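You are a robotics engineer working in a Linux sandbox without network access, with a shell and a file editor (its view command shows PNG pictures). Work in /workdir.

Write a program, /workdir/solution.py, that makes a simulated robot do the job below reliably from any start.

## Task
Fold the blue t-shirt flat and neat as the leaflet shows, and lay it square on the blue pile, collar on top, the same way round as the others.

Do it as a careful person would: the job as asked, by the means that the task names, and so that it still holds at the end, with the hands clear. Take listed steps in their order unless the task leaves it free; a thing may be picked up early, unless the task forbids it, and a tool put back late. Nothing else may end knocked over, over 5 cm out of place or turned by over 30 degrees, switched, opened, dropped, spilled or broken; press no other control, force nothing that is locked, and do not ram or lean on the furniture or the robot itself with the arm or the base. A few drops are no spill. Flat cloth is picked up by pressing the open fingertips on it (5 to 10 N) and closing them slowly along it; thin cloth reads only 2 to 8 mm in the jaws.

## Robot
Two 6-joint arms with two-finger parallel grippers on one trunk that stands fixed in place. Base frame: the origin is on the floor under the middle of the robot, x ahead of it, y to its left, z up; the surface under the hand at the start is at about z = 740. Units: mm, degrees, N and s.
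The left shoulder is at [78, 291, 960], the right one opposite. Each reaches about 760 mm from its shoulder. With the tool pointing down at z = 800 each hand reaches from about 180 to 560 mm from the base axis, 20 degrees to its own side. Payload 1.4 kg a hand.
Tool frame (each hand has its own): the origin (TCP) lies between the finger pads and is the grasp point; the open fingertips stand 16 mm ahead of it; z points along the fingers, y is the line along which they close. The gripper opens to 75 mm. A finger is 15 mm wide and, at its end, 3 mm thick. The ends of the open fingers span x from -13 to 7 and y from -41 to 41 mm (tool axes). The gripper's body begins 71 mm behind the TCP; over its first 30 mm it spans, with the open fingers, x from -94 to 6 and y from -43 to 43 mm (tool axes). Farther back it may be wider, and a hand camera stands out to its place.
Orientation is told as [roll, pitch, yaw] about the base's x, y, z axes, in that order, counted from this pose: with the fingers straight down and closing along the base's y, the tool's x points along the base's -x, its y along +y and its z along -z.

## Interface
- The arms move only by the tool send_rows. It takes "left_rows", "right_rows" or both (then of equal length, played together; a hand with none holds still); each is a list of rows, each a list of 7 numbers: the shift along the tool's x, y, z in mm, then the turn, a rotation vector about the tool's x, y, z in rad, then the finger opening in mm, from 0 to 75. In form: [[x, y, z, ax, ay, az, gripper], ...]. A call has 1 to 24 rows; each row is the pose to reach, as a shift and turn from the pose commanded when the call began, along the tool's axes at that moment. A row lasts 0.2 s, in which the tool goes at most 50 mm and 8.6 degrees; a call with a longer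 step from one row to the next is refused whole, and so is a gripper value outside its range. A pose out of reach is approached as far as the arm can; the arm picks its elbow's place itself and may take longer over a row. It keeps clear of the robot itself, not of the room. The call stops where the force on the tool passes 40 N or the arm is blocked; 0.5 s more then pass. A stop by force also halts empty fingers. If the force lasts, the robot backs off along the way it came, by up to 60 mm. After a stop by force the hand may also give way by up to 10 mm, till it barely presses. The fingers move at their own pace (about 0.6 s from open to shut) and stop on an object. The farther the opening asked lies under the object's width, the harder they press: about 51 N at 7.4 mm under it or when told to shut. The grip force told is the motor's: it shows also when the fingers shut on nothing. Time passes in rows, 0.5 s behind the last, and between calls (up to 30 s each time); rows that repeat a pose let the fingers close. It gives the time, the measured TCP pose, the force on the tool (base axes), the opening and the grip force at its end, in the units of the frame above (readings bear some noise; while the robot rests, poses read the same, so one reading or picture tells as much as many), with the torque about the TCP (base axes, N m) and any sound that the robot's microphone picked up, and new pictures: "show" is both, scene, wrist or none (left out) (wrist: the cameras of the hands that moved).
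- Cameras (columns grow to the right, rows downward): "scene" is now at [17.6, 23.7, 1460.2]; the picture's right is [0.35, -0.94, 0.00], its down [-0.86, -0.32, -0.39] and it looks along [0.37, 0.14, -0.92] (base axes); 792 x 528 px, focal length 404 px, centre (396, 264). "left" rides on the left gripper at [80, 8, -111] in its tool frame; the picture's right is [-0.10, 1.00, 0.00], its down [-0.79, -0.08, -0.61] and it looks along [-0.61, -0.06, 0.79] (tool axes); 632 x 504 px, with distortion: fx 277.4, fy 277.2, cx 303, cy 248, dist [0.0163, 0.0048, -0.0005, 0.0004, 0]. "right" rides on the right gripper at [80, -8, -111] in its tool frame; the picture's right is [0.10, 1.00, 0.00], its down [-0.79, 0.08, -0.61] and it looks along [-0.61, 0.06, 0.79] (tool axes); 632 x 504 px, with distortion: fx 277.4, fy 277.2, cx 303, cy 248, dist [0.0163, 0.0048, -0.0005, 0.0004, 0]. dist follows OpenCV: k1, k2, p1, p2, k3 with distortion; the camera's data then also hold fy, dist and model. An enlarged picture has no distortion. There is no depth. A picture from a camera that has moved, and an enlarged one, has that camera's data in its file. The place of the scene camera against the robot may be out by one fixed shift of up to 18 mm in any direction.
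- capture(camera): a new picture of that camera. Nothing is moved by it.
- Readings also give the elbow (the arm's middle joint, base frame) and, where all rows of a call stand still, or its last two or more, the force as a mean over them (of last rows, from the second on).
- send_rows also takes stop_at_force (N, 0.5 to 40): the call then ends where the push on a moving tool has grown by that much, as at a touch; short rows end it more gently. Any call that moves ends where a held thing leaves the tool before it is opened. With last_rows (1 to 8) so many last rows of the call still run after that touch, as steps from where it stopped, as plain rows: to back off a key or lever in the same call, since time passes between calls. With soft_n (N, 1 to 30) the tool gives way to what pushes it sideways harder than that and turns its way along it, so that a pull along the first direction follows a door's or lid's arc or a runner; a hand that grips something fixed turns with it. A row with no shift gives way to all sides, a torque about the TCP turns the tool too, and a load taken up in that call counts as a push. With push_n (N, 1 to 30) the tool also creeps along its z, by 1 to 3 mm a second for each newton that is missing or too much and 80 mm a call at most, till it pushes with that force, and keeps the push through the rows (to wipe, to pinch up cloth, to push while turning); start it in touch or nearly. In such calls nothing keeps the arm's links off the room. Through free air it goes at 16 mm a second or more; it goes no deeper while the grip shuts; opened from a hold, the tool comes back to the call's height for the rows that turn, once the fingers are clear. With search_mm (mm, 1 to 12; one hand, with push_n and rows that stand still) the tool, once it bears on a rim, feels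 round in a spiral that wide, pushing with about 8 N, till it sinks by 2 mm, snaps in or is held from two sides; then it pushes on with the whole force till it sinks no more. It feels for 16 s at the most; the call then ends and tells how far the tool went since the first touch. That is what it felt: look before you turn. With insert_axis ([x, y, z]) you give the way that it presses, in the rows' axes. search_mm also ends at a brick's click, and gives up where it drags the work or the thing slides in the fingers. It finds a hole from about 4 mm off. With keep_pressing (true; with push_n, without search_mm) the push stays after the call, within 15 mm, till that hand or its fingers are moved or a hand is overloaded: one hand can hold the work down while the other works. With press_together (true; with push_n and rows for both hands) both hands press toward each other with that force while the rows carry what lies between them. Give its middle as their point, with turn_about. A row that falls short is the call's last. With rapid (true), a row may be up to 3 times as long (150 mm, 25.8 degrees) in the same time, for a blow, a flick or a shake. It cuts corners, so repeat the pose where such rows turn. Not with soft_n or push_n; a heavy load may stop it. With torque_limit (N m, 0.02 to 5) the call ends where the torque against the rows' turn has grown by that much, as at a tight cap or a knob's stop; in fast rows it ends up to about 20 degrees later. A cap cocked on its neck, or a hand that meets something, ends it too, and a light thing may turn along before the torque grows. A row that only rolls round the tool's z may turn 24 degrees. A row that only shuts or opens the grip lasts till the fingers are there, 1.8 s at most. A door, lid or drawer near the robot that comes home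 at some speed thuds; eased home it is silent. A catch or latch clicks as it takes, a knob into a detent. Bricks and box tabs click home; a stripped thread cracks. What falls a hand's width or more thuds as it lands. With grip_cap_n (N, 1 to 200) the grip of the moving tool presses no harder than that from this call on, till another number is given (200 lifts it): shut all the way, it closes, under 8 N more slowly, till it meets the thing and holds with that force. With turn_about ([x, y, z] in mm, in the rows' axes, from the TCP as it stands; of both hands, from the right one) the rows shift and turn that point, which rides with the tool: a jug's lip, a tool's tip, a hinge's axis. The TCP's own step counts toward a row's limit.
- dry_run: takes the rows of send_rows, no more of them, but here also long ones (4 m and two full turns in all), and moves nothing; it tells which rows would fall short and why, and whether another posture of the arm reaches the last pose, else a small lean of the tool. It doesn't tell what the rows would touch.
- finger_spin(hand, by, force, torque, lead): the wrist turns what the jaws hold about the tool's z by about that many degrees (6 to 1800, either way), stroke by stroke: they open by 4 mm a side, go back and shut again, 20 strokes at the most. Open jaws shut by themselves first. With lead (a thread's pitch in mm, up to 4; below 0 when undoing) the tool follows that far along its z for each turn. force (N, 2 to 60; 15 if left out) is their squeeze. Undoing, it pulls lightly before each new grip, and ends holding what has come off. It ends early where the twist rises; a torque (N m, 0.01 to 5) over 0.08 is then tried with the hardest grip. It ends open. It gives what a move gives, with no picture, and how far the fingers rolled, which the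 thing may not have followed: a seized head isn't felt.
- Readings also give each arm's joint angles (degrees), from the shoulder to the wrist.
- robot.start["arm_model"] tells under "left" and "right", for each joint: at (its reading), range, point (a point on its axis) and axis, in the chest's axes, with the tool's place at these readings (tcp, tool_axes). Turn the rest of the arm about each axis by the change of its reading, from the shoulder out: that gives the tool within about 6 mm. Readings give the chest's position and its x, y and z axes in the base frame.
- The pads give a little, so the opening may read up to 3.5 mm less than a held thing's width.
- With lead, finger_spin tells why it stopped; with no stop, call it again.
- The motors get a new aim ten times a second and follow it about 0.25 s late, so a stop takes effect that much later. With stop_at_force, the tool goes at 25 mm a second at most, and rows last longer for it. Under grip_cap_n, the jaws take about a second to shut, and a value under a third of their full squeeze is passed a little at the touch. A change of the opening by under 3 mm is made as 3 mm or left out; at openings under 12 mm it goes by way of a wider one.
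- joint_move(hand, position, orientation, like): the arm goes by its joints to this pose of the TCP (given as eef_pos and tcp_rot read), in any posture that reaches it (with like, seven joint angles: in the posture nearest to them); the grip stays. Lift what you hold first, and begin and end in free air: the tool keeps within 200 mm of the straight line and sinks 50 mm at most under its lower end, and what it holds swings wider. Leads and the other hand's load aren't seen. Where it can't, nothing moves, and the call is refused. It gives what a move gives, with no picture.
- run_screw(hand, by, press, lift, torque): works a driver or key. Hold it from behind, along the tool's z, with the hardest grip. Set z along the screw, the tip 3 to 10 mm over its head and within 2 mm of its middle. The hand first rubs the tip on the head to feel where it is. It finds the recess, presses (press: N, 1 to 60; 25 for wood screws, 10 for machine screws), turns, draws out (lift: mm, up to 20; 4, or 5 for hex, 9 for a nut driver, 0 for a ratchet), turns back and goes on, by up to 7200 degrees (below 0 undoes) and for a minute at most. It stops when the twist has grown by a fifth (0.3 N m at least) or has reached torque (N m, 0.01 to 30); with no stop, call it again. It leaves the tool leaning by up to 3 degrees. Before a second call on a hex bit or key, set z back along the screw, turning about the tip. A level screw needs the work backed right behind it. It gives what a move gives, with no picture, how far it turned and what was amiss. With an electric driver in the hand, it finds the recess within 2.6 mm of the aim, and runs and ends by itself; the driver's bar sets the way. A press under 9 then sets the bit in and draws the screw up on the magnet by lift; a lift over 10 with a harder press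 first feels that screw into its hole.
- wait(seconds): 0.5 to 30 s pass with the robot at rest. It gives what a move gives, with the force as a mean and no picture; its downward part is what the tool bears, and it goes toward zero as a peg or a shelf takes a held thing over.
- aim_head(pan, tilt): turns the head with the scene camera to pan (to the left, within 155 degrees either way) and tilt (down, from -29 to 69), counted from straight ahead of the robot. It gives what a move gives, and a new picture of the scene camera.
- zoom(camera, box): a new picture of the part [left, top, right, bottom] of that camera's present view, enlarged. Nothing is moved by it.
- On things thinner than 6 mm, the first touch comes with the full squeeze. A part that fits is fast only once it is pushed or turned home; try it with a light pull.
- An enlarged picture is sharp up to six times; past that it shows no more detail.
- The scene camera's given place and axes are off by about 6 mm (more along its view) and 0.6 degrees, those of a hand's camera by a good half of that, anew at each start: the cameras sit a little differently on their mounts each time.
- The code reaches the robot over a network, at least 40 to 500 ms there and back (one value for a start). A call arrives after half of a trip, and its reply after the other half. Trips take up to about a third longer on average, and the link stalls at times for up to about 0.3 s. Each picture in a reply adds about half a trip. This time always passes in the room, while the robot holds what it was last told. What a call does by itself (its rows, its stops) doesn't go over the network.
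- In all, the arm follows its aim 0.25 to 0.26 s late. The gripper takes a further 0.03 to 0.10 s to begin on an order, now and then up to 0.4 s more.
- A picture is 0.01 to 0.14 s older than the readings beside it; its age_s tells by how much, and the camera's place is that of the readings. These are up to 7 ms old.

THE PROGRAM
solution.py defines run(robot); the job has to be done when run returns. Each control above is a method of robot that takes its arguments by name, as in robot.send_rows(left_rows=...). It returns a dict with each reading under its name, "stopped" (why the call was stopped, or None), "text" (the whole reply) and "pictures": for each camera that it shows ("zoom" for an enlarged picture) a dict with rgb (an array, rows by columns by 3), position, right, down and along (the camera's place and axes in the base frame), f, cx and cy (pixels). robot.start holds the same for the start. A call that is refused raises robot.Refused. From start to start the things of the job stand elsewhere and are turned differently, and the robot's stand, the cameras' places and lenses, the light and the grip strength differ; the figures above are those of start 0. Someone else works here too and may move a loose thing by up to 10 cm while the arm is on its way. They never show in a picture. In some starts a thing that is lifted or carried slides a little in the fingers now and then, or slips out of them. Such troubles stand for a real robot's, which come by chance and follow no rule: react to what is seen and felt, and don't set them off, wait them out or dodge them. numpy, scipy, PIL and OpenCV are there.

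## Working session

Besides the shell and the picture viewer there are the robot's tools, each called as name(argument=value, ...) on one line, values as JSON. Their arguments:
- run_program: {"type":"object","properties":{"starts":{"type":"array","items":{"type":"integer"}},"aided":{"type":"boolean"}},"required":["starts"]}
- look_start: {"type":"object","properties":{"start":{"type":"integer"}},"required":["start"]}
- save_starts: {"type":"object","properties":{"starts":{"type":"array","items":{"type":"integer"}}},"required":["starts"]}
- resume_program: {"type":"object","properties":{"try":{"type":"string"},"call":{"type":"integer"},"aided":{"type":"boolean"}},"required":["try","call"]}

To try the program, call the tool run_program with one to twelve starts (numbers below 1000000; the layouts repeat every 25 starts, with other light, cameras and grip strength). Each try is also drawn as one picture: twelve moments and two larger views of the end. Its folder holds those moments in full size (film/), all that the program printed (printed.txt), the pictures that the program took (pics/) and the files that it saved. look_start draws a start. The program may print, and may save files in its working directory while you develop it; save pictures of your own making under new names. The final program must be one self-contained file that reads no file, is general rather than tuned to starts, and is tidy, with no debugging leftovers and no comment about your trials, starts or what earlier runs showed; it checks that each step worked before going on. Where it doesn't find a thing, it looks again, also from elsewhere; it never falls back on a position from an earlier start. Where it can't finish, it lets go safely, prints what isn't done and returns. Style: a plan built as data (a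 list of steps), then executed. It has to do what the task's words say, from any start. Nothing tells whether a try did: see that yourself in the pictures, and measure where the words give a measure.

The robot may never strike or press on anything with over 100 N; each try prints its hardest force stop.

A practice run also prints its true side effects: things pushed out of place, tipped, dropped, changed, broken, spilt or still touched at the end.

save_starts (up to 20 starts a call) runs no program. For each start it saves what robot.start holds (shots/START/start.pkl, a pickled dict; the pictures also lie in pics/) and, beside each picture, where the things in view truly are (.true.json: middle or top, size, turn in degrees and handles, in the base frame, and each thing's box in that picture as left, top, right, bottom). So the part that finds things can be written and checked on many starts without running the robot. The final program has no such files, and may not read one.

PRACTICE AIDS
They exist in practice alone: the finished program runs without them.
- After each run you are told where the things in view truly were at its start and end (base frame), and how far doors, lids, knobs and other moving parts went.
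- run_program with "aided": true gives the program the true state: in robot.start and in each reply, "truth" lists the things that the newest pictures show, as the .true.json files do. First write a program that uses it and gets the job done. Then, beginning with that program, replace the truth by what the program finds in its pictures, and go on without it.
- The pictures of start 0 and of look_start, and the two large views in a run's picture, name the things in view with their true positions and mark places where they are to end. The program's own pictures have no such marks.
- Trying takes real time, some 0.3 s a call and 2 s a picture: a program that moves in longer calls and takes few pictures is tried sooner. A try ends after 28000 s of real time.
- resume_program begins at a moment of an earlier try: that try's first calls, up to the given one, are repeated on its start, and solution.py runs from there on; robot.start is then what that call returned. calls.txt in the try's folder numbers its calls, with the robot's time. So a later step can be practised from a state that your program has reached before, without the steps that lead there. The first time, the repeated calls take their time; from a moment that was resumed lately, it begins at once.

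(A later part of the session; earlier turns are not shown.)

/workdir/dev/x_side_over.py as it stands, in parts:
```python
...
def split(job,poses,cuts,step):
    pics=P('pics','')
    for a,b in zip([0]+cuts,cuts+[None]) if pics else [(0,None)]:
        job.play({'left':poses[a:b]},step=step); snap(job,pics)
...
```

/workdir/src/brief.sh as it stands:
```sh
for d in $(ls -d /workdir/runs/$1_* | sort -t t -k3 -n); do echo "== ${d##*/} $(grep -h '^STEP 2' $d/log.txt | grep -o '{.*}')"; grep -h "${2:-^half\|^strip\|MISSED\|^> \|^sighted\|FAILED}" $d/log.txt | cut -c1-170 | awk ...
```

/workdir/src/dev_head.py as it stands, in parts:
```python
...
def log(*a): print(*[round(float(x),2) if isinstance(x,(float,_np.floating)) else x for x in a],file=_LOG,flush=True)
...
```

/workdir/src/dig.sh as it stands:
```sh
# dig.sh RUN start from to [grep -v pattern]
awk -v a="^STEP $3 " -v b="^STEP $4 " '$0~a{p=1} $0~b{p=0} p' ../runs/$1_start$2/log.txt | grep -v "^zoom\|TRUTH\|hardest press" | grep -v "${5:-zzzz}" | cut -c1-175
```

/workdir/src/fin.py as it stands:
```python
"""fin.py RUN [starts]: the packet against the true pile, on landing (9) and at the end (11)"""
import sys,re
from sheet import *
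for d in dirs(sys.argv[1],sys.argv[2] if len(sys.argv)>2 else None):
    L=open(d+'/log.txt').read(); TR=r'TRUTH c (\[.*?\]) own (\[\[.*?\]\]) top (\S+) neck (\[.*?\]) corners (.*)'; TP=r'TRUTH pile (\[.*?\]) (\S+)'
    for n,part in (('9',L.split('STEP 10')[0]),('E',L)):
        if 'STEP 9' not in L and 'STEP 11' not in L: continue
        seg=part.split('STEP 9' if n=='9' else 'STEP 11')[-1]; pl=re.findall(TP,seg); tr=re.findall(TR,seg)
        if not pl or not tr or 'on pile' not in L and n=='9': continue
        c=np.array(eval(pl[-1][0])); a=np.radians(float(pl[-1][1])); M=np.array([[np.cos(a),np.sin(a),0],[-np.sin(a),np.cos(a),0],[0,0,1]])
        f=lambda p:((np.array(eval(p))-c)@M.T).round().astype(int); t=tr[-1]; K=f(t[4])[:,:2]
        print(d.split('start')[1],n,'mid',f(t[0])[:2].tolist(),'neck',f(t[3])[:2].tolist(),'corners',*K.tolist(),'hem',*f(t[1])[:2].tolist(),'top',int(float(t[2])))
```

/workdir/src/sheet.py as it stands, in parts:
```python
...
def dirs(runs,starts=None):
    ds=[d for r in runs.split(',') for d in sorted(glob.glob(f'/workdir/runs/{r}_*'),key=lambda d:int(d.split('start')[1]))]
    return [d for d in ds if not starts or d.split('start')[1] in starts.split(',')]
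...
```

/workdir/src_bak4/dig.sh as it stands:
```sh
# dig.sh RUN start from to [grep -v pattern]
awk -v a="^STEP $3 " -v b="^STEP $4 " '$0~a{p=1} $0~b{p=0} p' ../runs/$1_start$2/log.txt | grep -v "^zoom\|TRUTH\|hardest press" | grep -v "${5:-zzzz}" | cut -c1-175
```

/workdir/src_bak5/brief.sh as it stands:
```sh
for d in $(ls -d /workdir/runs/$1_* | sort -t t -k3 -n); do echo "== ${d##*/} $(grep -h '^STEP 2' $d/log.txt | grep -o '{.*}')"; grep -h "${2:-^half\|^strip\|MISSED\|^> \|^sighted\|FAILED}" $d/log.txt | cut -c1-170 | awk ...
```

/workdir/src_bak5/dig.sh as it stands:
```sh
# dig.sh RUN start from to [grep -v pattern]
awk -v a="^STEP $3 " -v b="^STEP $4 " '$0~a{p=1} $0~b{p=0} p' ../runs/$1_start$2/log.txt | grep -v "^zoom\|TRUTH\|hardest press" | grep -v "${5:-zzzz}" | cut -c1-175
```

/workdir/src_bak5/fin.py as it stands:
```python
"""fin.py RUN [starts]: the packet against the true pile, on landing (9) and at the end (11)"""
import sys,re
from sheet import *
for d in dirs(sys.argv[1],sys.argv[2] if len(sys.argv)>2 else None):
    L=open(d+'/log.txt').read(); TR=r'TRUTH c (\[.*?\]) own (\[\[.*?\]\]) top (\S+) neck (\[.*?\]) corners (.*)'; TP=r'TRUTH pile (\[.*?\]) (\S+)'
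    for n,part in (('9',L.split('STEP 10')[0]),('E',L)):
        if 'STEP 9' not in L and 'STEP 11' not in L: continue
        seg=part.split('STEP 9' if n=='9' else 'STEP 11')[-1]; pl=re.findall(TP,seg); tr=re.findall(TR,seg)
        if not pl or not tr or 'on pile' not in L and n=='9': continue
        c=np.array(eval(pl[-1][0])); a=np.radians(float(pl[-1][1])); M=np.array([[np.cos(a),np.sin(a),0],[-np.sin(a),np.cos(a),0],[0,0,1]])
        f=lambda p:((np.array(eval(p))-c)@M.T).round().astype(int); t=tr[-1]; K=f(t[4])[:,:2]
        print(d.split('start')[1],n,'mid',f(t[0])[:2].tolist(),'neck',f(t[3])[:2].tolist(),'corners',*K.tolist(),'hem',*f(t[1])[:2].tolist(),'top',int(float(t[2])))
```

```bash
cd /workdir/src; python3 fin.py 043; bash brief.sh 043 "^twirl\|^packet\|AGAIN\|FAILED\|MISSED\|^> \|RETRY" | cut -c1-150; python3 row.py 043 6:-1,7:-1,9:-1,11:-1 160 0.75 8
```

```text
150 9 mid [-17, -11] neck [102, -10] corners [-111, -91] [79, -106] [89, 79] [-115, 69] hem [84, 53, 15] [82, -48, 19] top 818
150 E mid [-44, 247] neck [68, 286] corners [-164, 292] [-109, 142] [76, 189] [27, 366] hem [31, 340, 15] [62, 245, 19] top 819
153 9 mid [-31, -10] neck [91, -14] corners [-116, 59] [-116, -82] [94, -72] [88, 77] hem [56, 61, 13] [55, -43, 22] top 832
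153 E mid [-31, -6] neck [91, -13] corners [-119, -79] [95, -70] [89, 78] [-116, 65] hem [57, 62, 13] [55, -40, 23] top 829
155 9 mid [-27, -14] neck [84, -4] corners [-127, -95] [87, -94] [80, 84] [-115, 71] hem [70, 41, 22] [48, -70, 17] top 821
155 E mid [-27, -13] neck [86, -5] corners [-128, -93] [86, -95] [82, 85] [-114, 73] hem [71, 41, 22] [48, -70, 16] top 820
157 9 mid [-17, -9] neck [96, 11] corners [-114, 80] [-112, -86] [88, -117] [75, 98] hem [74, 47, 25] [70, -51, 14] top 816
157 E mid [-17, -7] neck [97, 10] corners [-111, 84] [-113, -82] [83, -116] [77, 99] hem [74, 47, 24] [70, -50, 14] top 816
158 9 mid [-16, -4] neck [100, -24] corners [-123, -77] [82, -113] [86, 113] [-100, 88] hem [86, 113, 8] [66, -62, 24] top 821
158 E mid [-61, 305] neck [51, 340] corners [-178, 347] [-122, 190] [75, 252] [-24, 454] hem [-24, 454, 2] [40, 292, 24] top 820
160 9 mid [-6, -3] neck [105, -28] corners [-104, 75] [-96, -98] [117, -82] [73, 102] hem [86, 40, 24] [114, -85, 17] top 817
160 E mid [-6, -1] neck [104, -26] corners [-97, -95] [113, -85] [75, 103] [-103, 80] hem [87, 40, 24] [113, -85, 18] top 817
163 9 mid [-16, -7] neck [99, 3] corners [-100, 86] [-116, -95] [88, -98] [90, 83] hem [93, 49, 20] [75, -42, 25] top 817
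163 E mid [-16, -3] neck [99, 4] corners [-116, -91] [88, -97] [93, 84] [-98, 90] hem [95, 50, 19] [74, -41, 24] top 817
164 9 mid [-9, -4] neck [105, -20] corners [-108, -96] [94, -109] [83, 124] [-101, 91] hem [85, 115, 6] [95, -82, 15] top 817
164 E mid [-9, -4] neck [104, -20] corners [-108, -95] [91, -109] [84, 124] [-101, 92] hem [86, 115, 4] [92, -82, 14] top 817
165 9 mid [5, -4] neck [115, 11] corners [-104, 80] [-90, -89] [111, -106] [94, 105] hem [94, 66, 18] [76, -94, 10] top 816
165 E mid [5, -1] neck [116, 13] corners [-104, 84] [-90, -88] [110, -102] [95, 106] hem [92, 68, 17] [77, -88, 12] top 817
167 9 mid [-15, -5] neck [107, -16] corners [-101, -95] [97, -105] [98, 84] [-110, 80] hem [73, 84, 20] [62, -43, 17] top 822
167 E mid [-15, -4] neck [108, -16] corners [-101, -94] [96, -105] [99, 84] [-109, 83] hem [74, 85, 20] [61, -42, 17] top 822
169 9 mid [-11, -10] neck [102, -10] corners [-104, 78] [-98, -103] [96, -107] [93, 78] hem [79, 30, 19] [86, -72, 24] top 817
169 E mid [-11, -5] neck [102, -7] corners [-98, -100] [95, -105] [91, 82] [-106, 81] hem [79, 33, 20] [86, -69, 23] top 817
173 9 mid [-18, -3] neck [99, -2] corners [-114, 83] [-93, -102] [95, -103] [81, 98] hem [65, 57, 12] [67, -47, 21] top 824
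173 E mid [-19, 2] neck [98, 1] corners [-113, 89] [-94, -98] [91, -100] [82, 100] hem [65, 60, 12] [66, -44, 21] top 823
== 043_start150 {}
MISSED ['left']; MISSED ['right']; > stopped in row 4 (left hand): the force on the tool passed its limit at 40 N (the readings are from after the sto
packet Spot((434.2,-6.8),8.1) length 204.0 [169. 167. 167. 167. 167. 166. 166. 167. 173. 179. 185.]
twirl left 189.87 first -150.0 room 15.0
packet Spot((338.1,-42.9),165.5) length 220.0 [163. 164. 164. 165. 167. 169. 171. 172. 177. 182. 186.]
AGAIN turn the packet round
twirl right 32.45 first -10.0 room 15.0
packet Spot((338.2,-68.5),194.7) length 217.0 [168. 167. 169. 172. 173. 175. 178. 179. 180. 184. 185.]
== 043_start153 {}
packet Spot((429.1,-16.8),8.5) length 208.0 [158. 158. 158. 159. 162. 164. 167. 170. 178. 183. 190.]
twirl left 189.5 first -150.0 room 15.0
packet Spot((326.2,-79.6),180.3) length 218.0 [157. 156. 157. 157. 160. 165. 168. 170. 174. 178. 182.]
== 043_start155 {}
packet Spot((436.9,17.6),6.2) length 207.0 [182. 185. 183. 182. 181. 176. 178. 179. 179. 178. 178.]
twirl left 191.84 first -150.0 room 15.0
packet Spot((343.4,-44.3),156.2) length 215.0 [180. 176. 174. 177. 176. 177. 178. 177. 177. 177. 175.]
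AGAIN turn the packet round
twirl right 41.79 first -20.0 room 15.0
packet Spot((333.4,-63.5),196.6) length 216.0 [177. 176. 177. 177. 180. 182. 185. 184. 183. 183. 180.]
== 043_start157 {}
packet Spot((438.8,13.5),6.0) length 206.0 [174. 171. 175. 184. 181. 181. 182. 181. 175. 166. 178.]
twirl left 191.96 first -150.0 room 15.0
packet Spot((352.2,-41.9),157.9) length 216.0 [170. 175. 182. 186. 183. 184. 183. 182. 179. 180. 174.]
AGAIN turn the packet round
twirl right 40.09 first -20.0 room 15.0
packet Spot((339.9,-65.3),195.9) length 213.0 [172. 177. 184. 186. 182. 183. 183. 184. 183. 184. 183.]
== 043_start158 {}
MISSED ['left']; packet Spot((428.8,-23.1),1.8) length 210.0 [177. 179. 181. 181. 180. 179. 180. 180. 178. 181. 183.]
twirl right -193.8 first 150.0 room 15.0
packet Spot((383.3,-73.1),201.9) length 216.0 [175. 174. 174. 174. 175. 176. 176. 175. 175. 178. 180.]
AGAIN turn the packet round
twirl right -33.87 first 20.0 room 15.0
packet Spot((387.5,-75.9),177.4) length 218.0 [175. 177. 177. 177. 175. 181. 179. 177. 176. 177. 178.]
== 043_start160 {}
MISSED ['right']; packet Spot((442.0,5.2),-1.2) length 210.0 [186. 185. 184. 184. 184. 182. 181. 179. 178. 176. 173.]
twirl right -190.81 first 150.0 room 15.0
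packet Spot((378.1,-92.0),221.5) length 212.0 [189. 184. 179. 175. 174. 173. 173. 174. 174. 172. 173.]
AGAIN turn the packet round
twirl right -53.49 first 40.0 room 15.0
packet Spot((361.2,-91.8),204.2) length 212.0 [184. 179. 174. 176. 174. 174. 176. 176. 174. 172. 172.]
AGAIN turn the packet round
twirl right -36.17 first 20.0 room 15.0
packet Spot((354.8,-89.1),190.7) length 210.0 [180. 177. 174. 175. 174. 175. 176. 177. 174. 169. 170.]
== 043_start163 {}
packet Spot((435.4,19.8),4.7) length 210.0 [183. 181. 181. 181. 180. 181. 181. 181. 179. 178. 178.]
twirl left 193.33 first -150.0 room 15.0
packet Spot((343.5,-54.8),164.0) length 217.0 [180. 178. 180. 181. 182. 182. 181. 181. 181. 181. 180.]
AGAIN turn the packet round
twirl right 34.05 first -20.0 room 15.0
packet Spot((341.7,-66.5),191.7) length 216.0 [183. 182. 182. 183. 183. 183. 181. 181. 181. 181. 179.]
== 043_start164 {}
MISSED ['left']; packet Spot((443.3,-8.5),2.3) length 202.0 [191. 193. 195. 196. 195. 195. 194. 193. 189. 186. 183.]
twirl right -194.28 first 150.0 room 15.0
packet Spot((369.8,-78.7),175.5) length 213.0 [189. 192. 194. 193. 193. 193. 193. 192. 189. 186. 173.]
== 043_start165 {}
packet Spot((442.5,-2.1),3.0) length 202.0 [180. 184. 188. 188. 188. 187. 186. 185. 182. 181. 180.]
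twirl left 194.99 first -150.0 room 15.0
packet Spot((338.9,-45.6),164.6) length 214.0 [176. 179. 182. 184. 183. 182. 182. 184. 181. 180. 180.]
AGAIN turn the packet round
twirl right 33.36 first -20.0 room 15.0
packet Spot((338.0,-63.6),188.2) length 213.0 [176. 178. 179. 181. 182. 184. 183. 183. 181. 179. 178.]
== 043_start167 {}
MISSED ['right']; MISSED ['right']; packet Spot((435.9,-18.7),-1.8) length 210.0 [179. 178. 179. 179. 181. 181. 181. 182. 181. 182. 184.]
twirl right -190.2 first 150.0 room 15.0
packet Spot((341.9,-84.8),177.9) length 220.0 [179. 177. 178. 180. 181. 181. 182. 183. 181. 182. 182.]
== 043_start169 {}
packet Spot((448.3,-12.0),5.8) length 204.0 [190. 190. 190. 188. 187. 186. 185. 186. 185. 184. 184.]
twirl right -197.8 first 150.0 room 15.0
packet Spot((343.3,-91.2),193.0) length 215.0 [181. 183. 182. 182. 184. 184. 184. 183. 181. 180. 181.]
== 043_start173 {}
packet Spot((433.5,24.3),-0.3) length 214.0 [188. 183. 187. 186. 185. 185. 184. 183. 182. 181. 180.]
twirl right -191.69 first 150.0 room 15.0
packet Spot((335.9,-72.8),181.6) length 223.0 [186. 181. 187. 185. 185. 185. 184. 183. 182. 181. 180.]
```

View /workdir/pics/m.png

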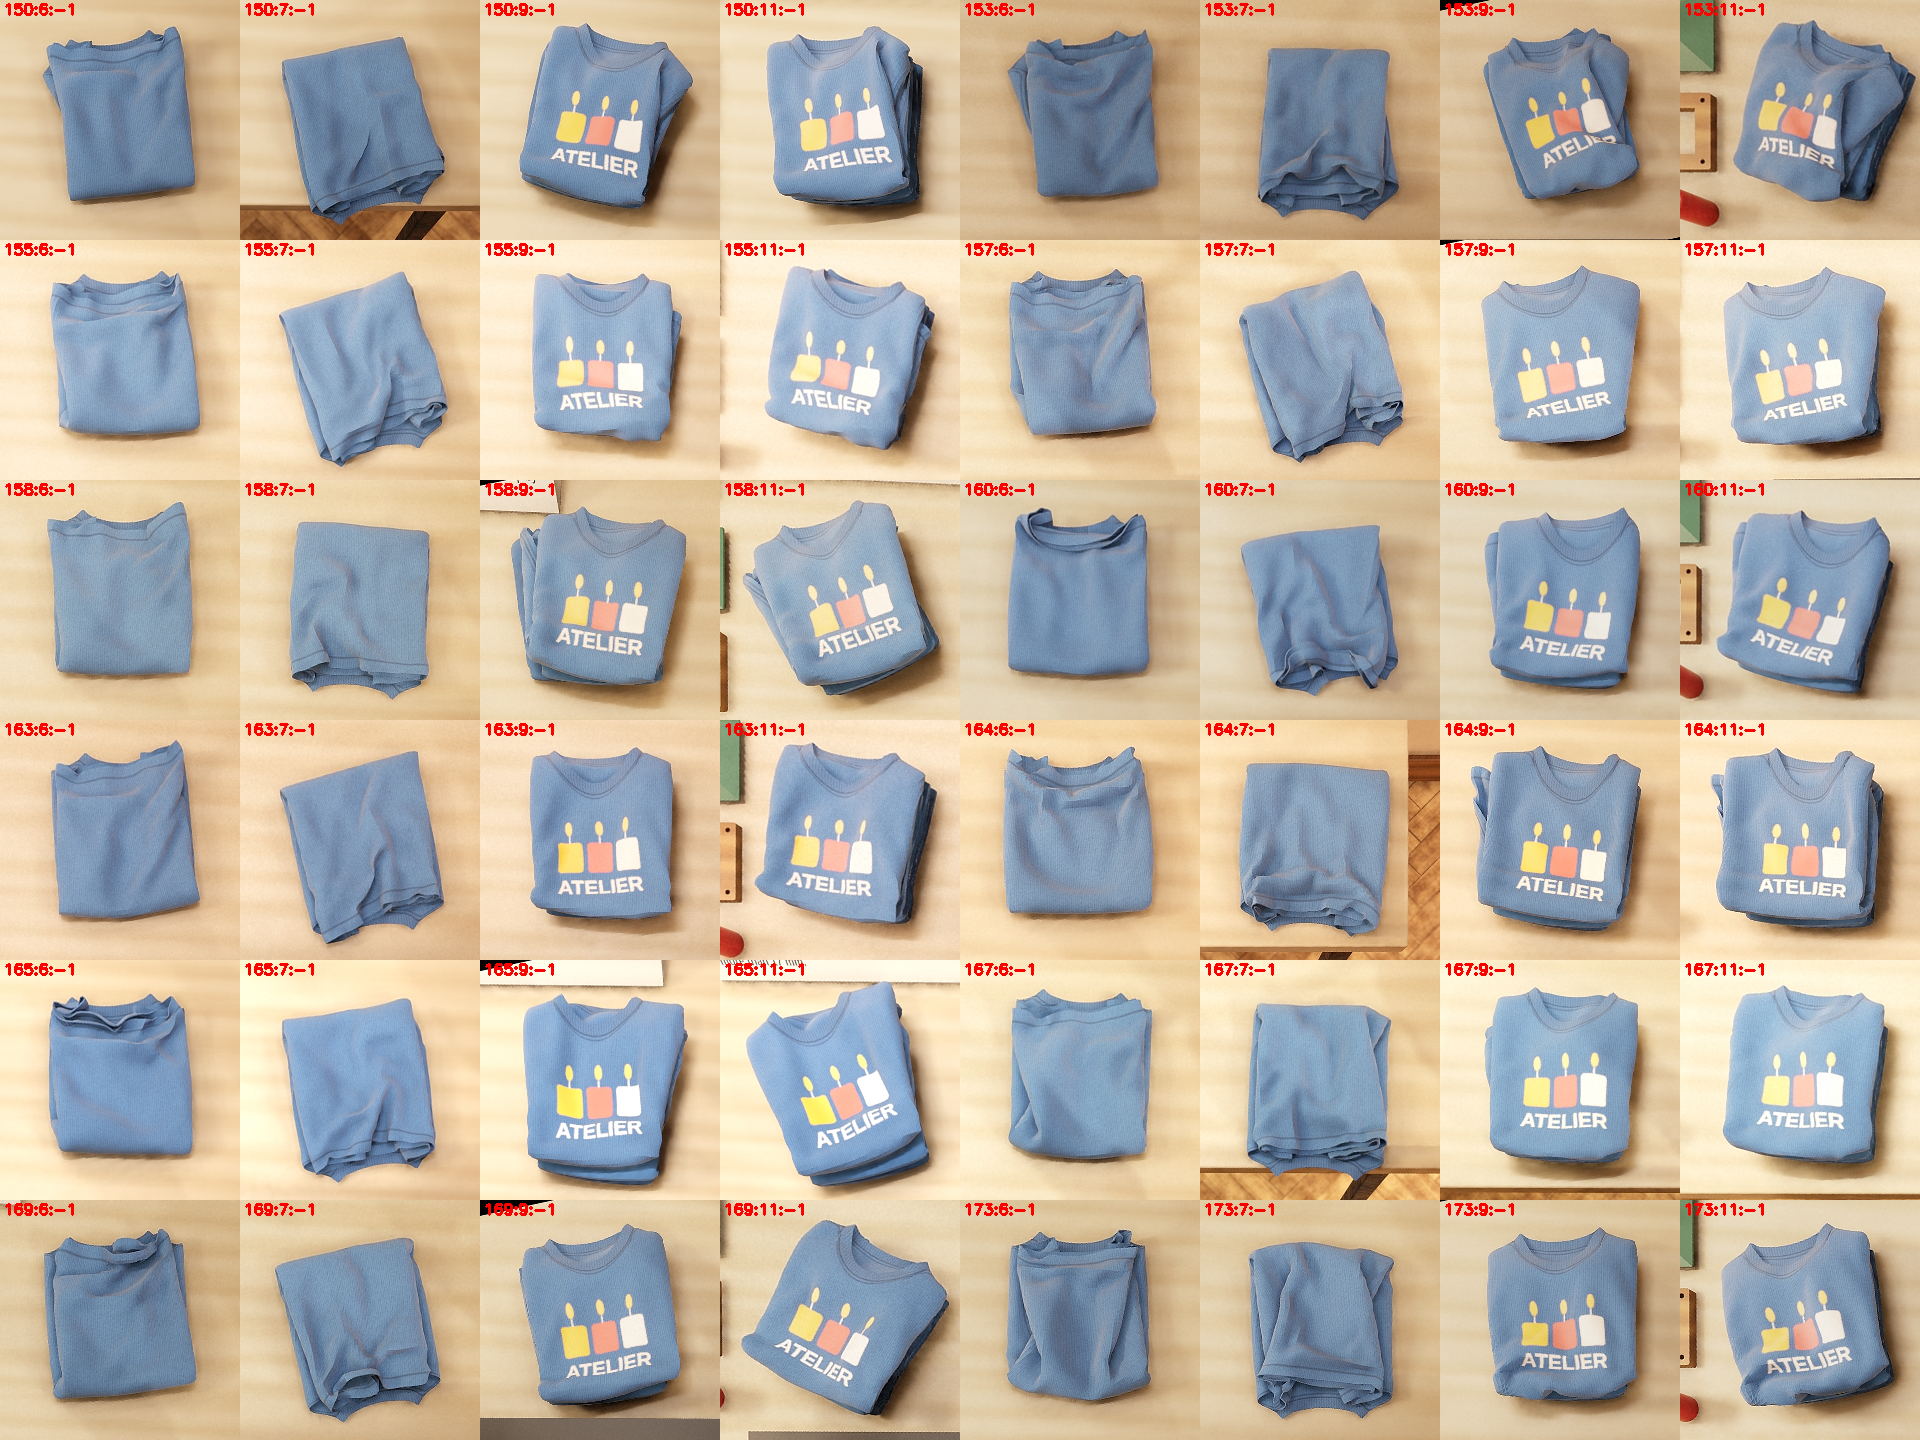

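```bash
cd /workdir/src; cat sides.py; python3 sides.py 043 v; cat > hc.py <<'E'
"""hem corners' v in the packet's own frame at each stage"""
import sys,re
from sheet import *
for r in sys.argv[1].split(','):
  for d in dirs(r,None):
    L=open(d+'/log.txt').read(); TR=r'TRUTH c (\[.*?\]) own (\[\[.*?\]\]) top (\S+) neck (\[.*?\]) corners (.*)'; out=[]
    for a,b,pat in (('STEP 5','STEP 6','strip'),('STEP 6','STEP 7','packet'),('STEP 7','STEP 8','packet'),('STEP 9','STEP 10',None)):
        if a not in L: continue
        seg=L.split(a)[1].split(b)[0]; tr=re.findall(TR,seg)
        if not tr: continue
        if pat:
            m=re.findall(pat+r' Spot\(\((\S+),(\S+)\),(\S+)\)',seg)
            if not m: continue
            x,y,an=map(float,m[-1])
        else:
            pl=re.findall(r'TRUTH pile (\[.*?\]) (\S+)',seg)
            if not pl: continue
            an=float(pl[-1][1]); x,y=eval(tr[-1][0])[:2]
        an=np.radians(an); M=np.array([[np.cos(an),np.sin(an)],[-np.sin(an),np.cos(an)]])
        own=(np.array(eval(tr[-1][1]))[:,:2]-[x,y])@M.T*[1,1 if pat else -1]
        out.append(f'{own[0].round().astype(int).tolist()} {own[1].round().astype(int).tolist()}'.ljust(24))
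    print(d[-12:],*out,re.findall(r'abreast \[.*?\] (\d+)',L)[:1])
E
python3 hc.py 041,043
```

```text
"""sides.py RUNS: where the creases came out against where they were asked"""
import sys,re
from sheet import *
arr=lambda s:np.array(s.split(),float); R={}
for d in dirs(sys.argv[1]):
    L=open(d+'/log.txt').read(); src=open(d+'/solution.py').read()
    if 'STEP 5' not in L or 'STEP 2' not in L: continue
    S={int(s.split()[0]):s for s in L.split('STEP ')[1:]}
    if 'AGAIN' in S[2]+S[4] or 'strip' not in S[4]: continue
    first='left' if S[2].split('grip ')[1].startswith('left') else 'right'; second='left' if first=='right' else 'right'
    e=arr(re.findall(r'^half .*\[(.*)\]',S[3],re.M)[-1]); w=arr(re.findall(r'^strip .*\[(.*)\]',S[4],re.M)[-1])
    asked=re.findall(r'^folding (\S+) (\S+)',S[2]+S[4],re.M)
    if asked: c1,c2=[np.array(a,float) for a in asked[:2]]
    else:
        m=re.search(r'CREASES = {"sleeve": (\S+), "hem": (\S+)}',src); c1=np.array(m.groups(),float) if m else np.array([97,97.5])
        m=re.findall(r"creases {'sleeve': (\S+), 'hem': (\S+)}",S[3]); c2=np.array(m[-1],float) if m else c1
    e1=np.array([np.median(e[5:]),np.median(e[:3])]); e2=np.array([np.median(w[9:]),np.median(w[:5])])-e1
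    o=lambda s:[arr(x)[:2].astype(int).tolist() for x in re.findall(r'sighted \w+ \[(.*)\]',s)[-2:]]
    for n,side,b,s in((1,first,e1-c1,S[2]),(2,second,e2-c2,S[4])):
        R.setdefault((side,n),[]).append(b)
        if len(sys.argv)>2: print(side,n,d.split('/')[-1].replace('_start','/'),b.round().astype(int),o(s),'gap',re.findall(r'gap (\S+)\n',s.split('course')[0])[-2:],'MISS'*s.count('MISSED'))
for k in sorted(R): print(k,len(R[k]),'sleeve,hem bias',np.median(R[k],0).round(1),'sd',np.std(R[k],0).round(1))
right 1 043/150 [0 4] [[-7, -7], [-3, -6]] gap ['29.8', '2.9'] MISS
left 2 043/150 [-22  -8] [[-4, 7], [-2, 8]] gap ['29.6', '2.3'] MISS
left 1 043/153 [-24 -24] [[-4, 19], [-4, 18]] gap ['30.3', '2.6'] 
right 2 043/153 [-7 -4] [[-2, 5], [-1, 6]] gap ['30.3', '2.6'] 
left 1 043/155 [-4 -4] [[1, 8], [2, 7]] gap ['29.5', '3.4'] 
right 2 043/155 [-6  3] [[-5, -2], [-2, -2]] gap ['30.3', '2.4'] 
right 1 043/157 [-2 -2] [[-22, -11], [-20, -11]] gap ['29.8', '2.0'] 
left 2 043/157 [-6  1] [[-6, 10], [-6, 9]] gap ['29.9', '2.2'] 
right 1 043/158 [-2  6] [[-16, -9], [-2, -11]] gap ['30.0', '2.0'] MISS
left 2 043/158 [-12  -2] [[1, 3], [5, 4]] gap ['30.0', '2.7'] 
left 1 043/160 [-14   4] [[-21, 3], [-20, 3]] gap ['29.6', '3.0'] MISS
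right 2 043/160 [-2 -6] [[0, -6], [1, -6]] gap ['30.0', '3.7'] 
right 1 043/163 [-8  0] [[-18, -6], [-13, -6]] gap ['30.0', '2.7'] 
left 2 043/163 [-2 -1] [[2, 11], [2, 10]] gap ['30.3', '2.4'] 
right 1 043/164 [6 6] [[5, -13], [-2, -12]] gap ['30.2', '2.9'] MISS
left 2 043/164 [-9 -4] [[3, -5], [7, -6]] gap ['30.2', '2.4'] 
left 1 043/165 [-10   0] [[1, 1], [1, 1]] gap ['30.0', '2.3'] 
right 2 043/165 [2 4] [[11, -10], [10, -10]] gap ['30.0', '2.3'] 
right 1 043/167 [2 6] [[-2, -6], [0, -6]] gap ['29.5', '2.2'] 
left 2 043/167 [ -5 -11] [[-11, 11], [-11, 11]] gap ['30.2', '2.5'] MISSMISS
left 1 043/169 [-4  2] [[-8, 1], [-7, 1]] gap ['30.4', '2.4'] 
right 2 043/169 [  6 -10] [[4, -8], [7, -8]] gap ['30.0', '2.4'] 
right 1 043/173 [ -4 -20] [[-8, -8], [-7, -8]] gap ['30.2', '3.5'] 
left 2 043/173 [1 4] [[-6, 8], [-5, 8]] gap ['30.5', '3.5'] 
('left', 1) 5 sleeve,hem bias [-9.5  0.5] sd [ 7.5 10. ]
('left', 2) 7 sleeve,hem bias [-5.6 -2.1] sd [6.8 4.6]
('right', 1) 7 sleeve,hem bias [-1.5  3.5] sd [4.  8.8]
('right', 2) 5 sleeve,hem bias [-2.4 -4.5] sd [4.8 5.4]
041_start127 [13, -49] [15, 52]       [121, -36] [86, 46]      [97, -36] [63, 46]       [101, -66] [94, 91]      ['20']
041_start128 [-1, -25] [40, 112]      [110, -51] [107, 93]     [92, -65] [80, 74]       [85, -78] [80, 57]       ['30']
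041_start129 [4, -43] [4, 70]         [116, -40] [101, 63]     [97, -61] [85, 47]       [76, -70] [95, 77]       ['30']
041_start132 [11, -46] [10, 37]       [115, -53] [114, 29]     [105, -57] [96, 13]      [51, -115] [95, 54]      ['30']
041_start133 [8, -55] [11, 46]        [120, -71] [112, 37]     [96, -72] [90, 37]       [95, -90] [84, 54]       ['60']
041_start137 [6, -64] [11, 39]        [121, -63] [116, 32]     [96, -60] [93, 37]       [91, -93] [113, 64]      ['50']
041_start140 [5, -52] [2, 49]         [84, -44] [91, 47]       [62, -38] [83, 46]       []
041_start142 [7, -35] [2, 27]         [103, -34] [114, 25]     [83, -34] [100, 22]      [82, -71] [82, 61]       ['30']
041_start144 [19, -26] [7, 43]        [102, -19] [118, 39]     [74, -9] [96, 42]        [89, -64] [106, 67]      ['20']
041_start145 [9, -37] [5, 55]         [112, -41] [117, 43]     [88, -57] [98, 29]       [97, -84] [100, 44]      ['30']
041_start148 [11, -43] [25, 77]       [115, -44] [107, 58]     [93, -43] [80, 57]       [95, -85] [104, 56]      ['30']
041_start149 [12, -39] [3, 44]        [113, -36] [112, 34]     [87, -23] [88, 48]       [89, -67] [101, 74]      ['40']
043_start150 [8, -47] [6, 47]         [112, -43] [114, 29]     [92, -47] [90, 28]       [100, -64] [99, 36]      ['40']
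043_start153 [3, -26] [1, 37]         [117, -51] [117, 34]     [91, -67] [90, 11]       [88, -71] [87, 33]       ['30']
043_start155 [6, -34] [9, 59]         [107, -31] [114, 50]     [91, -30] [84, 43]       [97, -55] [75, 56]       ['30']
043_start157 [10, -50] [1, 49]        [101, -51] [111, 37]     [98, -33] [91, 41]       [90, -56] [87, 42]       ['30']
043_start158 [2, -47] [7, 40]         [115, -64] [110, 37]     [93, -67] [92, 34]       [102, -117] [82, 58]     ['60']
043_start160 [20, -22] [3, 43]        [102, -18] [116, 47]     [79, -11] [107, 60]      [92, -43] [119, 82]      ['20']
043_start163 [5, -37] [13, 34]        [119, -40] [103, 26]     [99, -42] [79, 16]       [109, -56] [91, 36]      ['20']
043_start164 [6, -55] [6, 34]         [106, -59] [116, 31]     [94, -43] [98, 50]       [94, -118] [104, 78]     ['20']
043_start165 [11, -48] [0, 54]        [105, -34] [107, 48]     [85, -27] [95, 51]       [88, -70] [71, 90]       ['40']
043_start167 [-2, -37] [5, 41]        [112, -46] [104, 32]     [88, -42] [85, 33]       [87, -90] [77, 38]       ['30']
043_start169 [12, -22] [4, 32]        [103, -7] [97, 27]       [82, 7] [79, 38]         [90, -40] [97, 62]       ['20']
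043_start173 [14, -78] [4, 49]        [117, -72] [110, 37]     [97, -67] [96, 37]       [83, -60] [85, 44]       ['30']
```

```bash
cd /workdir/src; cat > fw.py <<'E'
import sys,re
from sheet import *
arr=lambda s:np.array(s.split(),float)
for r in sys.argv[1].split(','):
  for d in dirs(r,None):
    L=open(d+'/log.txt').read(); TR=r'TRUTH c (\[.*?\]) own (\[\[.*?\]\]) top (\S+) neck (\[.*?\]) corners (.*)'
    if 'on pile' not in L or 'STEP 7' not in L: continue
    s7=L.split('STEP 7')[1].split('STEP 8')[0]; s9=L.split('STEP 9')[1].split('STEP 10')[0]
    def wid(seg):
        t=re.findall(TR,seg)[-1]; K=np.array(eval(t[4]))[:,:2]; n=np.array(eval(t[3]))[:2]; K=K[np.argsort(np.linalg.norm(K-n,axis=1))]
        u=K[:2].mean(0)-K[2:].mean(0); u/=np.linalg.norm(u); v=np.array([-u[1],u[0]])
        return np.array([abs((K[2]-K[3])@v),abs((K[0]-K[1])@v)]).round().astype(int)
    o={h:arr(x)[:2].astype(int) for h,x in re.findall(r'sighted (\w+) \[(.*)\]',s9)}
    a,b=wid(s7),wid(s9); g=re.findall(r'gap (\S+)\n',s9.split('\npile')[0])[-2:]
    print(d[-12:],'before',a,'after',b,'d',b-a,'offs',o['left'],o['right'],'apart',o['left'][1]-o['right'][1],re.findall(r'abreast (\[.*?\] \d+)',L)[:1],g,re.findall(r'packet Spot\(.*,(\S+)\)',s7)[-1])
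E
python3 fw.py 040,041,043
```

```text
040_start102 before [145 187] after [158 191] d [13  4] offs [  0 -13] [6 2] apart -15 ['[20. 30.] 10'] ['7.8', '7.4'] 185.2
040_start103 before [148 162] after [140 167] d [-8  5] offs [18 17] [-5  0] apart 17 ['[15. 35.] 30'] ['2.9', '4.8'] 194.9
040_start107 before [177 188] after [175 212] d [-2 24] offs [ 4 -7] [2 0] apart -7 ['[15. 35.] 30'] ['7.6', '6.7'] 178.8
040_start108 before [185 182] after [180 196] d [-5 14] offs [ 0 -7] [ 7 -2] apart -5 ['[20. 35.] 50'] ['6.2', '7.8'] 184.2
040_start112 before [174 179] after [170 209] d [-4 30] offs [ 8 -7] [10 -1] apart -6 ['[20. 30.] 50'] ['6.4', '7.0'] 184.8
040_start113 before [184 172] after [176 170] d [-8 -2] offs [ 3 -9] [5 0] apart -9 ['[15. 35.] 20'] ['7.2', '7.0'] 190.3
040_start117 before [187 190] after [180 209] d [-7 19] offs [13 -5] [12  2] apart -7 ['[20. 30.] 30'] ['7.0', '6.4'] 174.9
040_start120 before [166 156] after [153 190] d [-13  34] offs [  3 -13] [0 8] apart -21 ['[15. 35.] 30'] ['7.7', '6.6'] 184.6
040_start122 before [183 158] after [176 185] d [-7 27] offs [3 0] [5 0] apart 0 ['[15. 35.] 50'] ['7.1', '6.6'] 188.5
041_start127 before [190 182] after [182 210] d [-8 28] offs [10 -9] [5 6] apart -15 ['[15. 35.] 20'] ['7.0', '6.7'] 179.4
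041_start128 before [163 186] after [150 180] d [-13  -6] offs [10  5] [-3 11] apart -6 ['[15. 35.] 30'] ['6.9', '6.7'] 180.3
041_start129 before [199 197] after [189 200] d [-10   3] offs [ 7 -9] [9 6] apart -15 ['[20. 30.] 30'] ['6.2', '6.9'] 175.1
041_start132 before [184 147] after [183 189] d [-1 42] offs [-1  2] [ 6 10] apart -8 ['[20. 30.] 30'] ['4.3', '7.2'] 168.9
041_start133 before [183 171] after [183 200] d [ 0 29] offs [ 1 -3] [11 -6] apart 3 ['[15. 35.] 60'] ['6.0', '8.0'] 190.4
041_start137 before [192 193] after [191 198] d [-1  5] offs [ 1 -7] [11 -1] apart -6 ['[20. 30.] 50'] ['7.3', '6.9'] 181.4
041_start142 before [172 158] after [161 191] d [-11  33] offs [ -1 -12] [  6 -13] apart 1 ['[15. 35.] 30'] ['7.1', '5.4'] 180.2
041_start144 before [183 194] after [184 208] d [ 1 14] offs [ 9 -8] [ 7 -1] apart -7 ['[15. 35.] 20'] ['6.6', '6.8'] 198.0
041_start145 before [189 197] after [181 198] d [-8  1] offs [  1 -14] [0 1] apart -15 ['[15. 35.] 30'] ['7.0', '6.5'] 181.3
041_start148 before [173 143] after [166 204] d [-7 61] offs [4 4] [7 6] apart -2 ['[15. 35.] 30'] ['6.1', '6.5'] 180.5
041_start149 before [185 194] after [183 211] d [-2 17] offs [ 11 -13] [ 14 -13] apart 0 ['[15. 35.] 40'] ['6.8', '6.5'] 173.7
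043_start150 before [166 181] after [160 185] d [-6  4] offs [ 1 -7] [4 8] apart -15 ['[15. 35.] 40'] ['7.2', '7.8'] 194.7
043_start153 before [162 181] after [141 149] d [-21 -32] offs [14 10] [-9  5] apart 5 ['[15. 35.] 30'] ['7.8', '8.1'] 180.3
043_start155 before [171 171] after [166 178] d [-5  7] offs [ 6 -2] [4 7] apart -9 ['[15. 35.] 30'] ['7.5', '8.5'] 196.6
043_start157 before [159 179] after [166 214] d [ 7 35] offs [ 1 -7] [ 5 -5] apart -2 ['[15. 35.] 30'] ['7.1', '6.6'] 195.9
043_start158 before [178 175] after [165 226] d [-13  51] offs [ -1 -10] [ 8 -4] apart -6 ['[25. 30.] 60'] ['6.2', '6.6'] 177.4
043_start160 before [175 166] after [173 188] d [-2 22] offs [ 4 -5] [ 5 -2] apart -3 ['[15. 35.] 20'] ['7.4', '7.4'] 190.7
043_start163 before [186 166] after [181 181] d [-5 15] offs [ 4 -2] [6 5] apart -7 ['[15. 35.] 20'] ['7.2', '8.1'] 191.7
043_start164 before [186 181] after [186 233] d [ 0 52] offs [ -2 -14] [14  0] apart -14 ['[25. 40.] 20'] ['6.7', '7.4'] 175.5
043_start165 before [171 179] after [170 211] d [-1 32] offs [ 7 -9] [18 -1] apart -8 ['[15. 35.] 40'] ['6.5', '4.6'] 188.2
043_start167 before [181 181] after [175 189] d [-6  8] offs [ 5 -9] [ 5 -2] apart -7 ['[15. 35.] 30'] ['6.5', '6.8'] 177.9
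043_start169 before [185 178] after [181 185] d [-4  7] offs [ 2 -7] [ 4 -3] apart -4 ['[15. 35.] 20'] ['6.8', '7.6'] 193.0
043_start173 before [183 179] after [186 201] d [ 3 22] offs [-1  2] [-4 -2] apart 4 ['[15. 35.] 30'] ['7.2', '7.2'] 181.6
```

```bash
cd /workdir/src; bash dig.sh 043 153 2 3 | cut -c1-150; python3 row.py 043 2:-1,4:-1 260 0.55 6
```

```text
STEP 2 fold the first side and sleeve in call 6 t 10.4 layout 3 {} error [13.6 29.4 -7.3]
grip left [526.  215.7 740. ] off 0.0 yaw -0.19 tilt 20.0 gap None room 42
grip right [215.7 123.7 740. ] off -5.0 yaw -5.19 tilt -10.0 gap 47 room 3
grip left [526.  215.7 740. ] off 0.0 yaw -0.19 tilt 5.0 gap 49 room 13
  t=14.7 l aim [526.1 230.7 794. ] err [ 0.4 -1.8  0.8] ori [-0.  5. -3.] F [-2.7, 0.2, -0.2] gap 75.1
  t=14.7 r aim [217.3 140.7 794. ] err [-0.8  0.8  1.4] ori [ -5. -10.  -3.] F [-1.5, -2.5, -0.6] gap 74.7
  t=15.9 r aim [217.3 140.7 764.2] err [-2.   1.   1.6] ori [ -5. -10.  -3.] F [1.2, 0.9, -0.4] gap 74.7
sighted right [ 28. -15.   0.] 0.45 h 3
  t=17.5 r aim [245.3 125.7 751.9] err [-0.1  0.6  1.6] ori [ -6. -10.  -3.] F [-0.4, -0.9, 0.6] gap 34.4
  t=18.4 r aim [245.3 125.7 748.8] err [0.2 1.  1.3] ori [ -6. -10.  -3.] F [0.3, -0.7, 0.0] gap 34.4
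  t=19.4 r aim [245.3 125.7 745.8] err [-0.2  1.2  2.3] ori [ -6. -10.  -3.] F [-0.5, 0.6, 2.0] gap 34.4
  t=20.3 r aim [245.3 125.7 742.7] err [-0.9  1.1  4.6] ori [ -6. -10.  -3.] F [2.6, 1.4, 9.1] gap 34.0
sighted right [ 28. -15.   0.] 0.46 h 5.13
  t=22.9 r aim [243.7 108.7 741.8] err [0.9 9.1 4.2] ori [ -6. -11.  -1.] F [1.2, 2.0, 4.2] gap 3.0
  t=24.2 l aim [526.1 230.7 762.6] err [ 0.6 -2.1  0.4] ori [-0.  5. -3.] F [0.4, -0.5, -0.3] gap 75.1
sighted left [-4. 19.  0.] 0.53 h 3
  t=25.7 l aim [522.1 249.7 750.2] err [ 0.1 -1.1 -0.8] ori [ 0.  5. -3.] F [-2.8, -0.3, 1.1] gap 30.3
  t=26.6 l aim [522.1 249.7 747.1] err [-0.  -1.1  0.3] ori [ 0.  5. -3.] F [-0.8, -0.2, 0.5] gap 30.3
  t=27.6 l aim [522.1 249.7 744. ] err [-0.1 -0.6  0.4] ori [ 0.  5. -3.] F [-2.3, -0.3, -0.6] gap 30.3
  t=28.5 l aim [522.1 249.7 740.9] err [-0.  -0.7  0.4] ori [ 0.  5. -3.] F [-0.5, 0.1, 2.0] gap 30.3
  t=29.4 l aim [522.1 249.7 737.8] err [-0.3  0.1  2.8] ori [ 0.  5. -3.] F [0.6, 0.2, 7.4] gap 30.3
sighted left [-4. 18.  0.] 0.51 h 0.19
  t=32.0 l aim [522.  234.7 737. ] err [-0.5  3.2  3.5] ori [-0.  5. -3.] F [0.5, 1.0, 7.9] gap 2.6
folding 96.0 95.0
course left [0. 0. 0.] room 54
course right [0. 0. 0.] room 3
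course left [0. 0. 0.] room 3
  t=34.1 l aim [521.6 246.9 794.8] err [ 0.7 -0.5 -2.3] ori [ 0.  5. -3.] F [-2.2, -1.1, -1.1] gap 2.6
  t=34.1 r aim [244.6 127.1 756.4] err [-0.6  0.5  1.4] ori [ -6. -10.  -3.] F [-0.9, -1.2, 0.3] gap 3.0
course left [-15. -15.   0.] room 50
course right [ 30. -15. -30.] room 5
course left [  0. -15.   0.] room 2
  t=39.8 l aim [520.8  25.6 819. ] err [-0.8  0.7 -1.2] ori [-0. 16. -3.] F [-2.9, 1.5, -0.4] gap 2.6
  t=39.8 r aim [244.4  62.4 782.4] err [-1.9 -1.5  0.3] ori [-25.  -5.  21.] F [0.4, 1.0, -0.8] gap 3.0
  t=42.2 l aim [520.7 -12.4 754.8] err [-1.6  0.6 -0.6] ori [ 0. 20. -3.] F [1.8, -0.2, -0.2] gap 2.6
  t=42.2 r aim [244.3  51.3 761.4] err [-1.2 -0.3 -0.4] ori [-32.  -5.  30.] F [-0.2, -0.2, 0.5] gap 3.0
  t=43.9 l aim [520.6 -37.4 755.4] err [0.3 0.7 0.7] ori [ 0. 20. -3.] F [-2.3, 2.4, 0.1] gap 23.7
  t=43.9 r aim [244.3  31.3 767.4] err [-1.3  0.6 -0.2] ori [-32.  -6.  30.] F [0.4, 1.2, -0.6] gap 23.7
course left [  0. -15.   0.] room 54
course right [0. 0. 0.] room 10
course left [-15.   0.   0.] room 13
  t=45.5 l aim [520.6 -37.4 810.4] err [-0.8 -0.6 -1.2] ori [  5.  19. -19.] F [-1.4, 0.7, -0.6] gap 23.7
  t=45.5 r aim [244.3  31.3 822.4] err [0.2 0.3 0.6] ori [-32.  -5.  30.] F [0.3, -0.2, -1.0] gap 23.7
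  t=50.1 l aim [130. 520. 965.] err [ 3.  -0.6  1. ] ori [60.  0. -0.] F [0.5, 1.3, 1.1] gap 23.7
  t=50.1 r aim [ 130. -520.  965.] err [-1.1 -0.9  0. ] ori [-60.  -0.   0.] F [0.2, 0.5, -0.6] gap 23.7
half Spot((186.2,4.3),0.1) 0.6 [74.5 72.5 70.5 67.5 64.5 60.5 64.5 76.5 89.5]
creases {'sleeve': 102.0, 'hem': 103.0}
```

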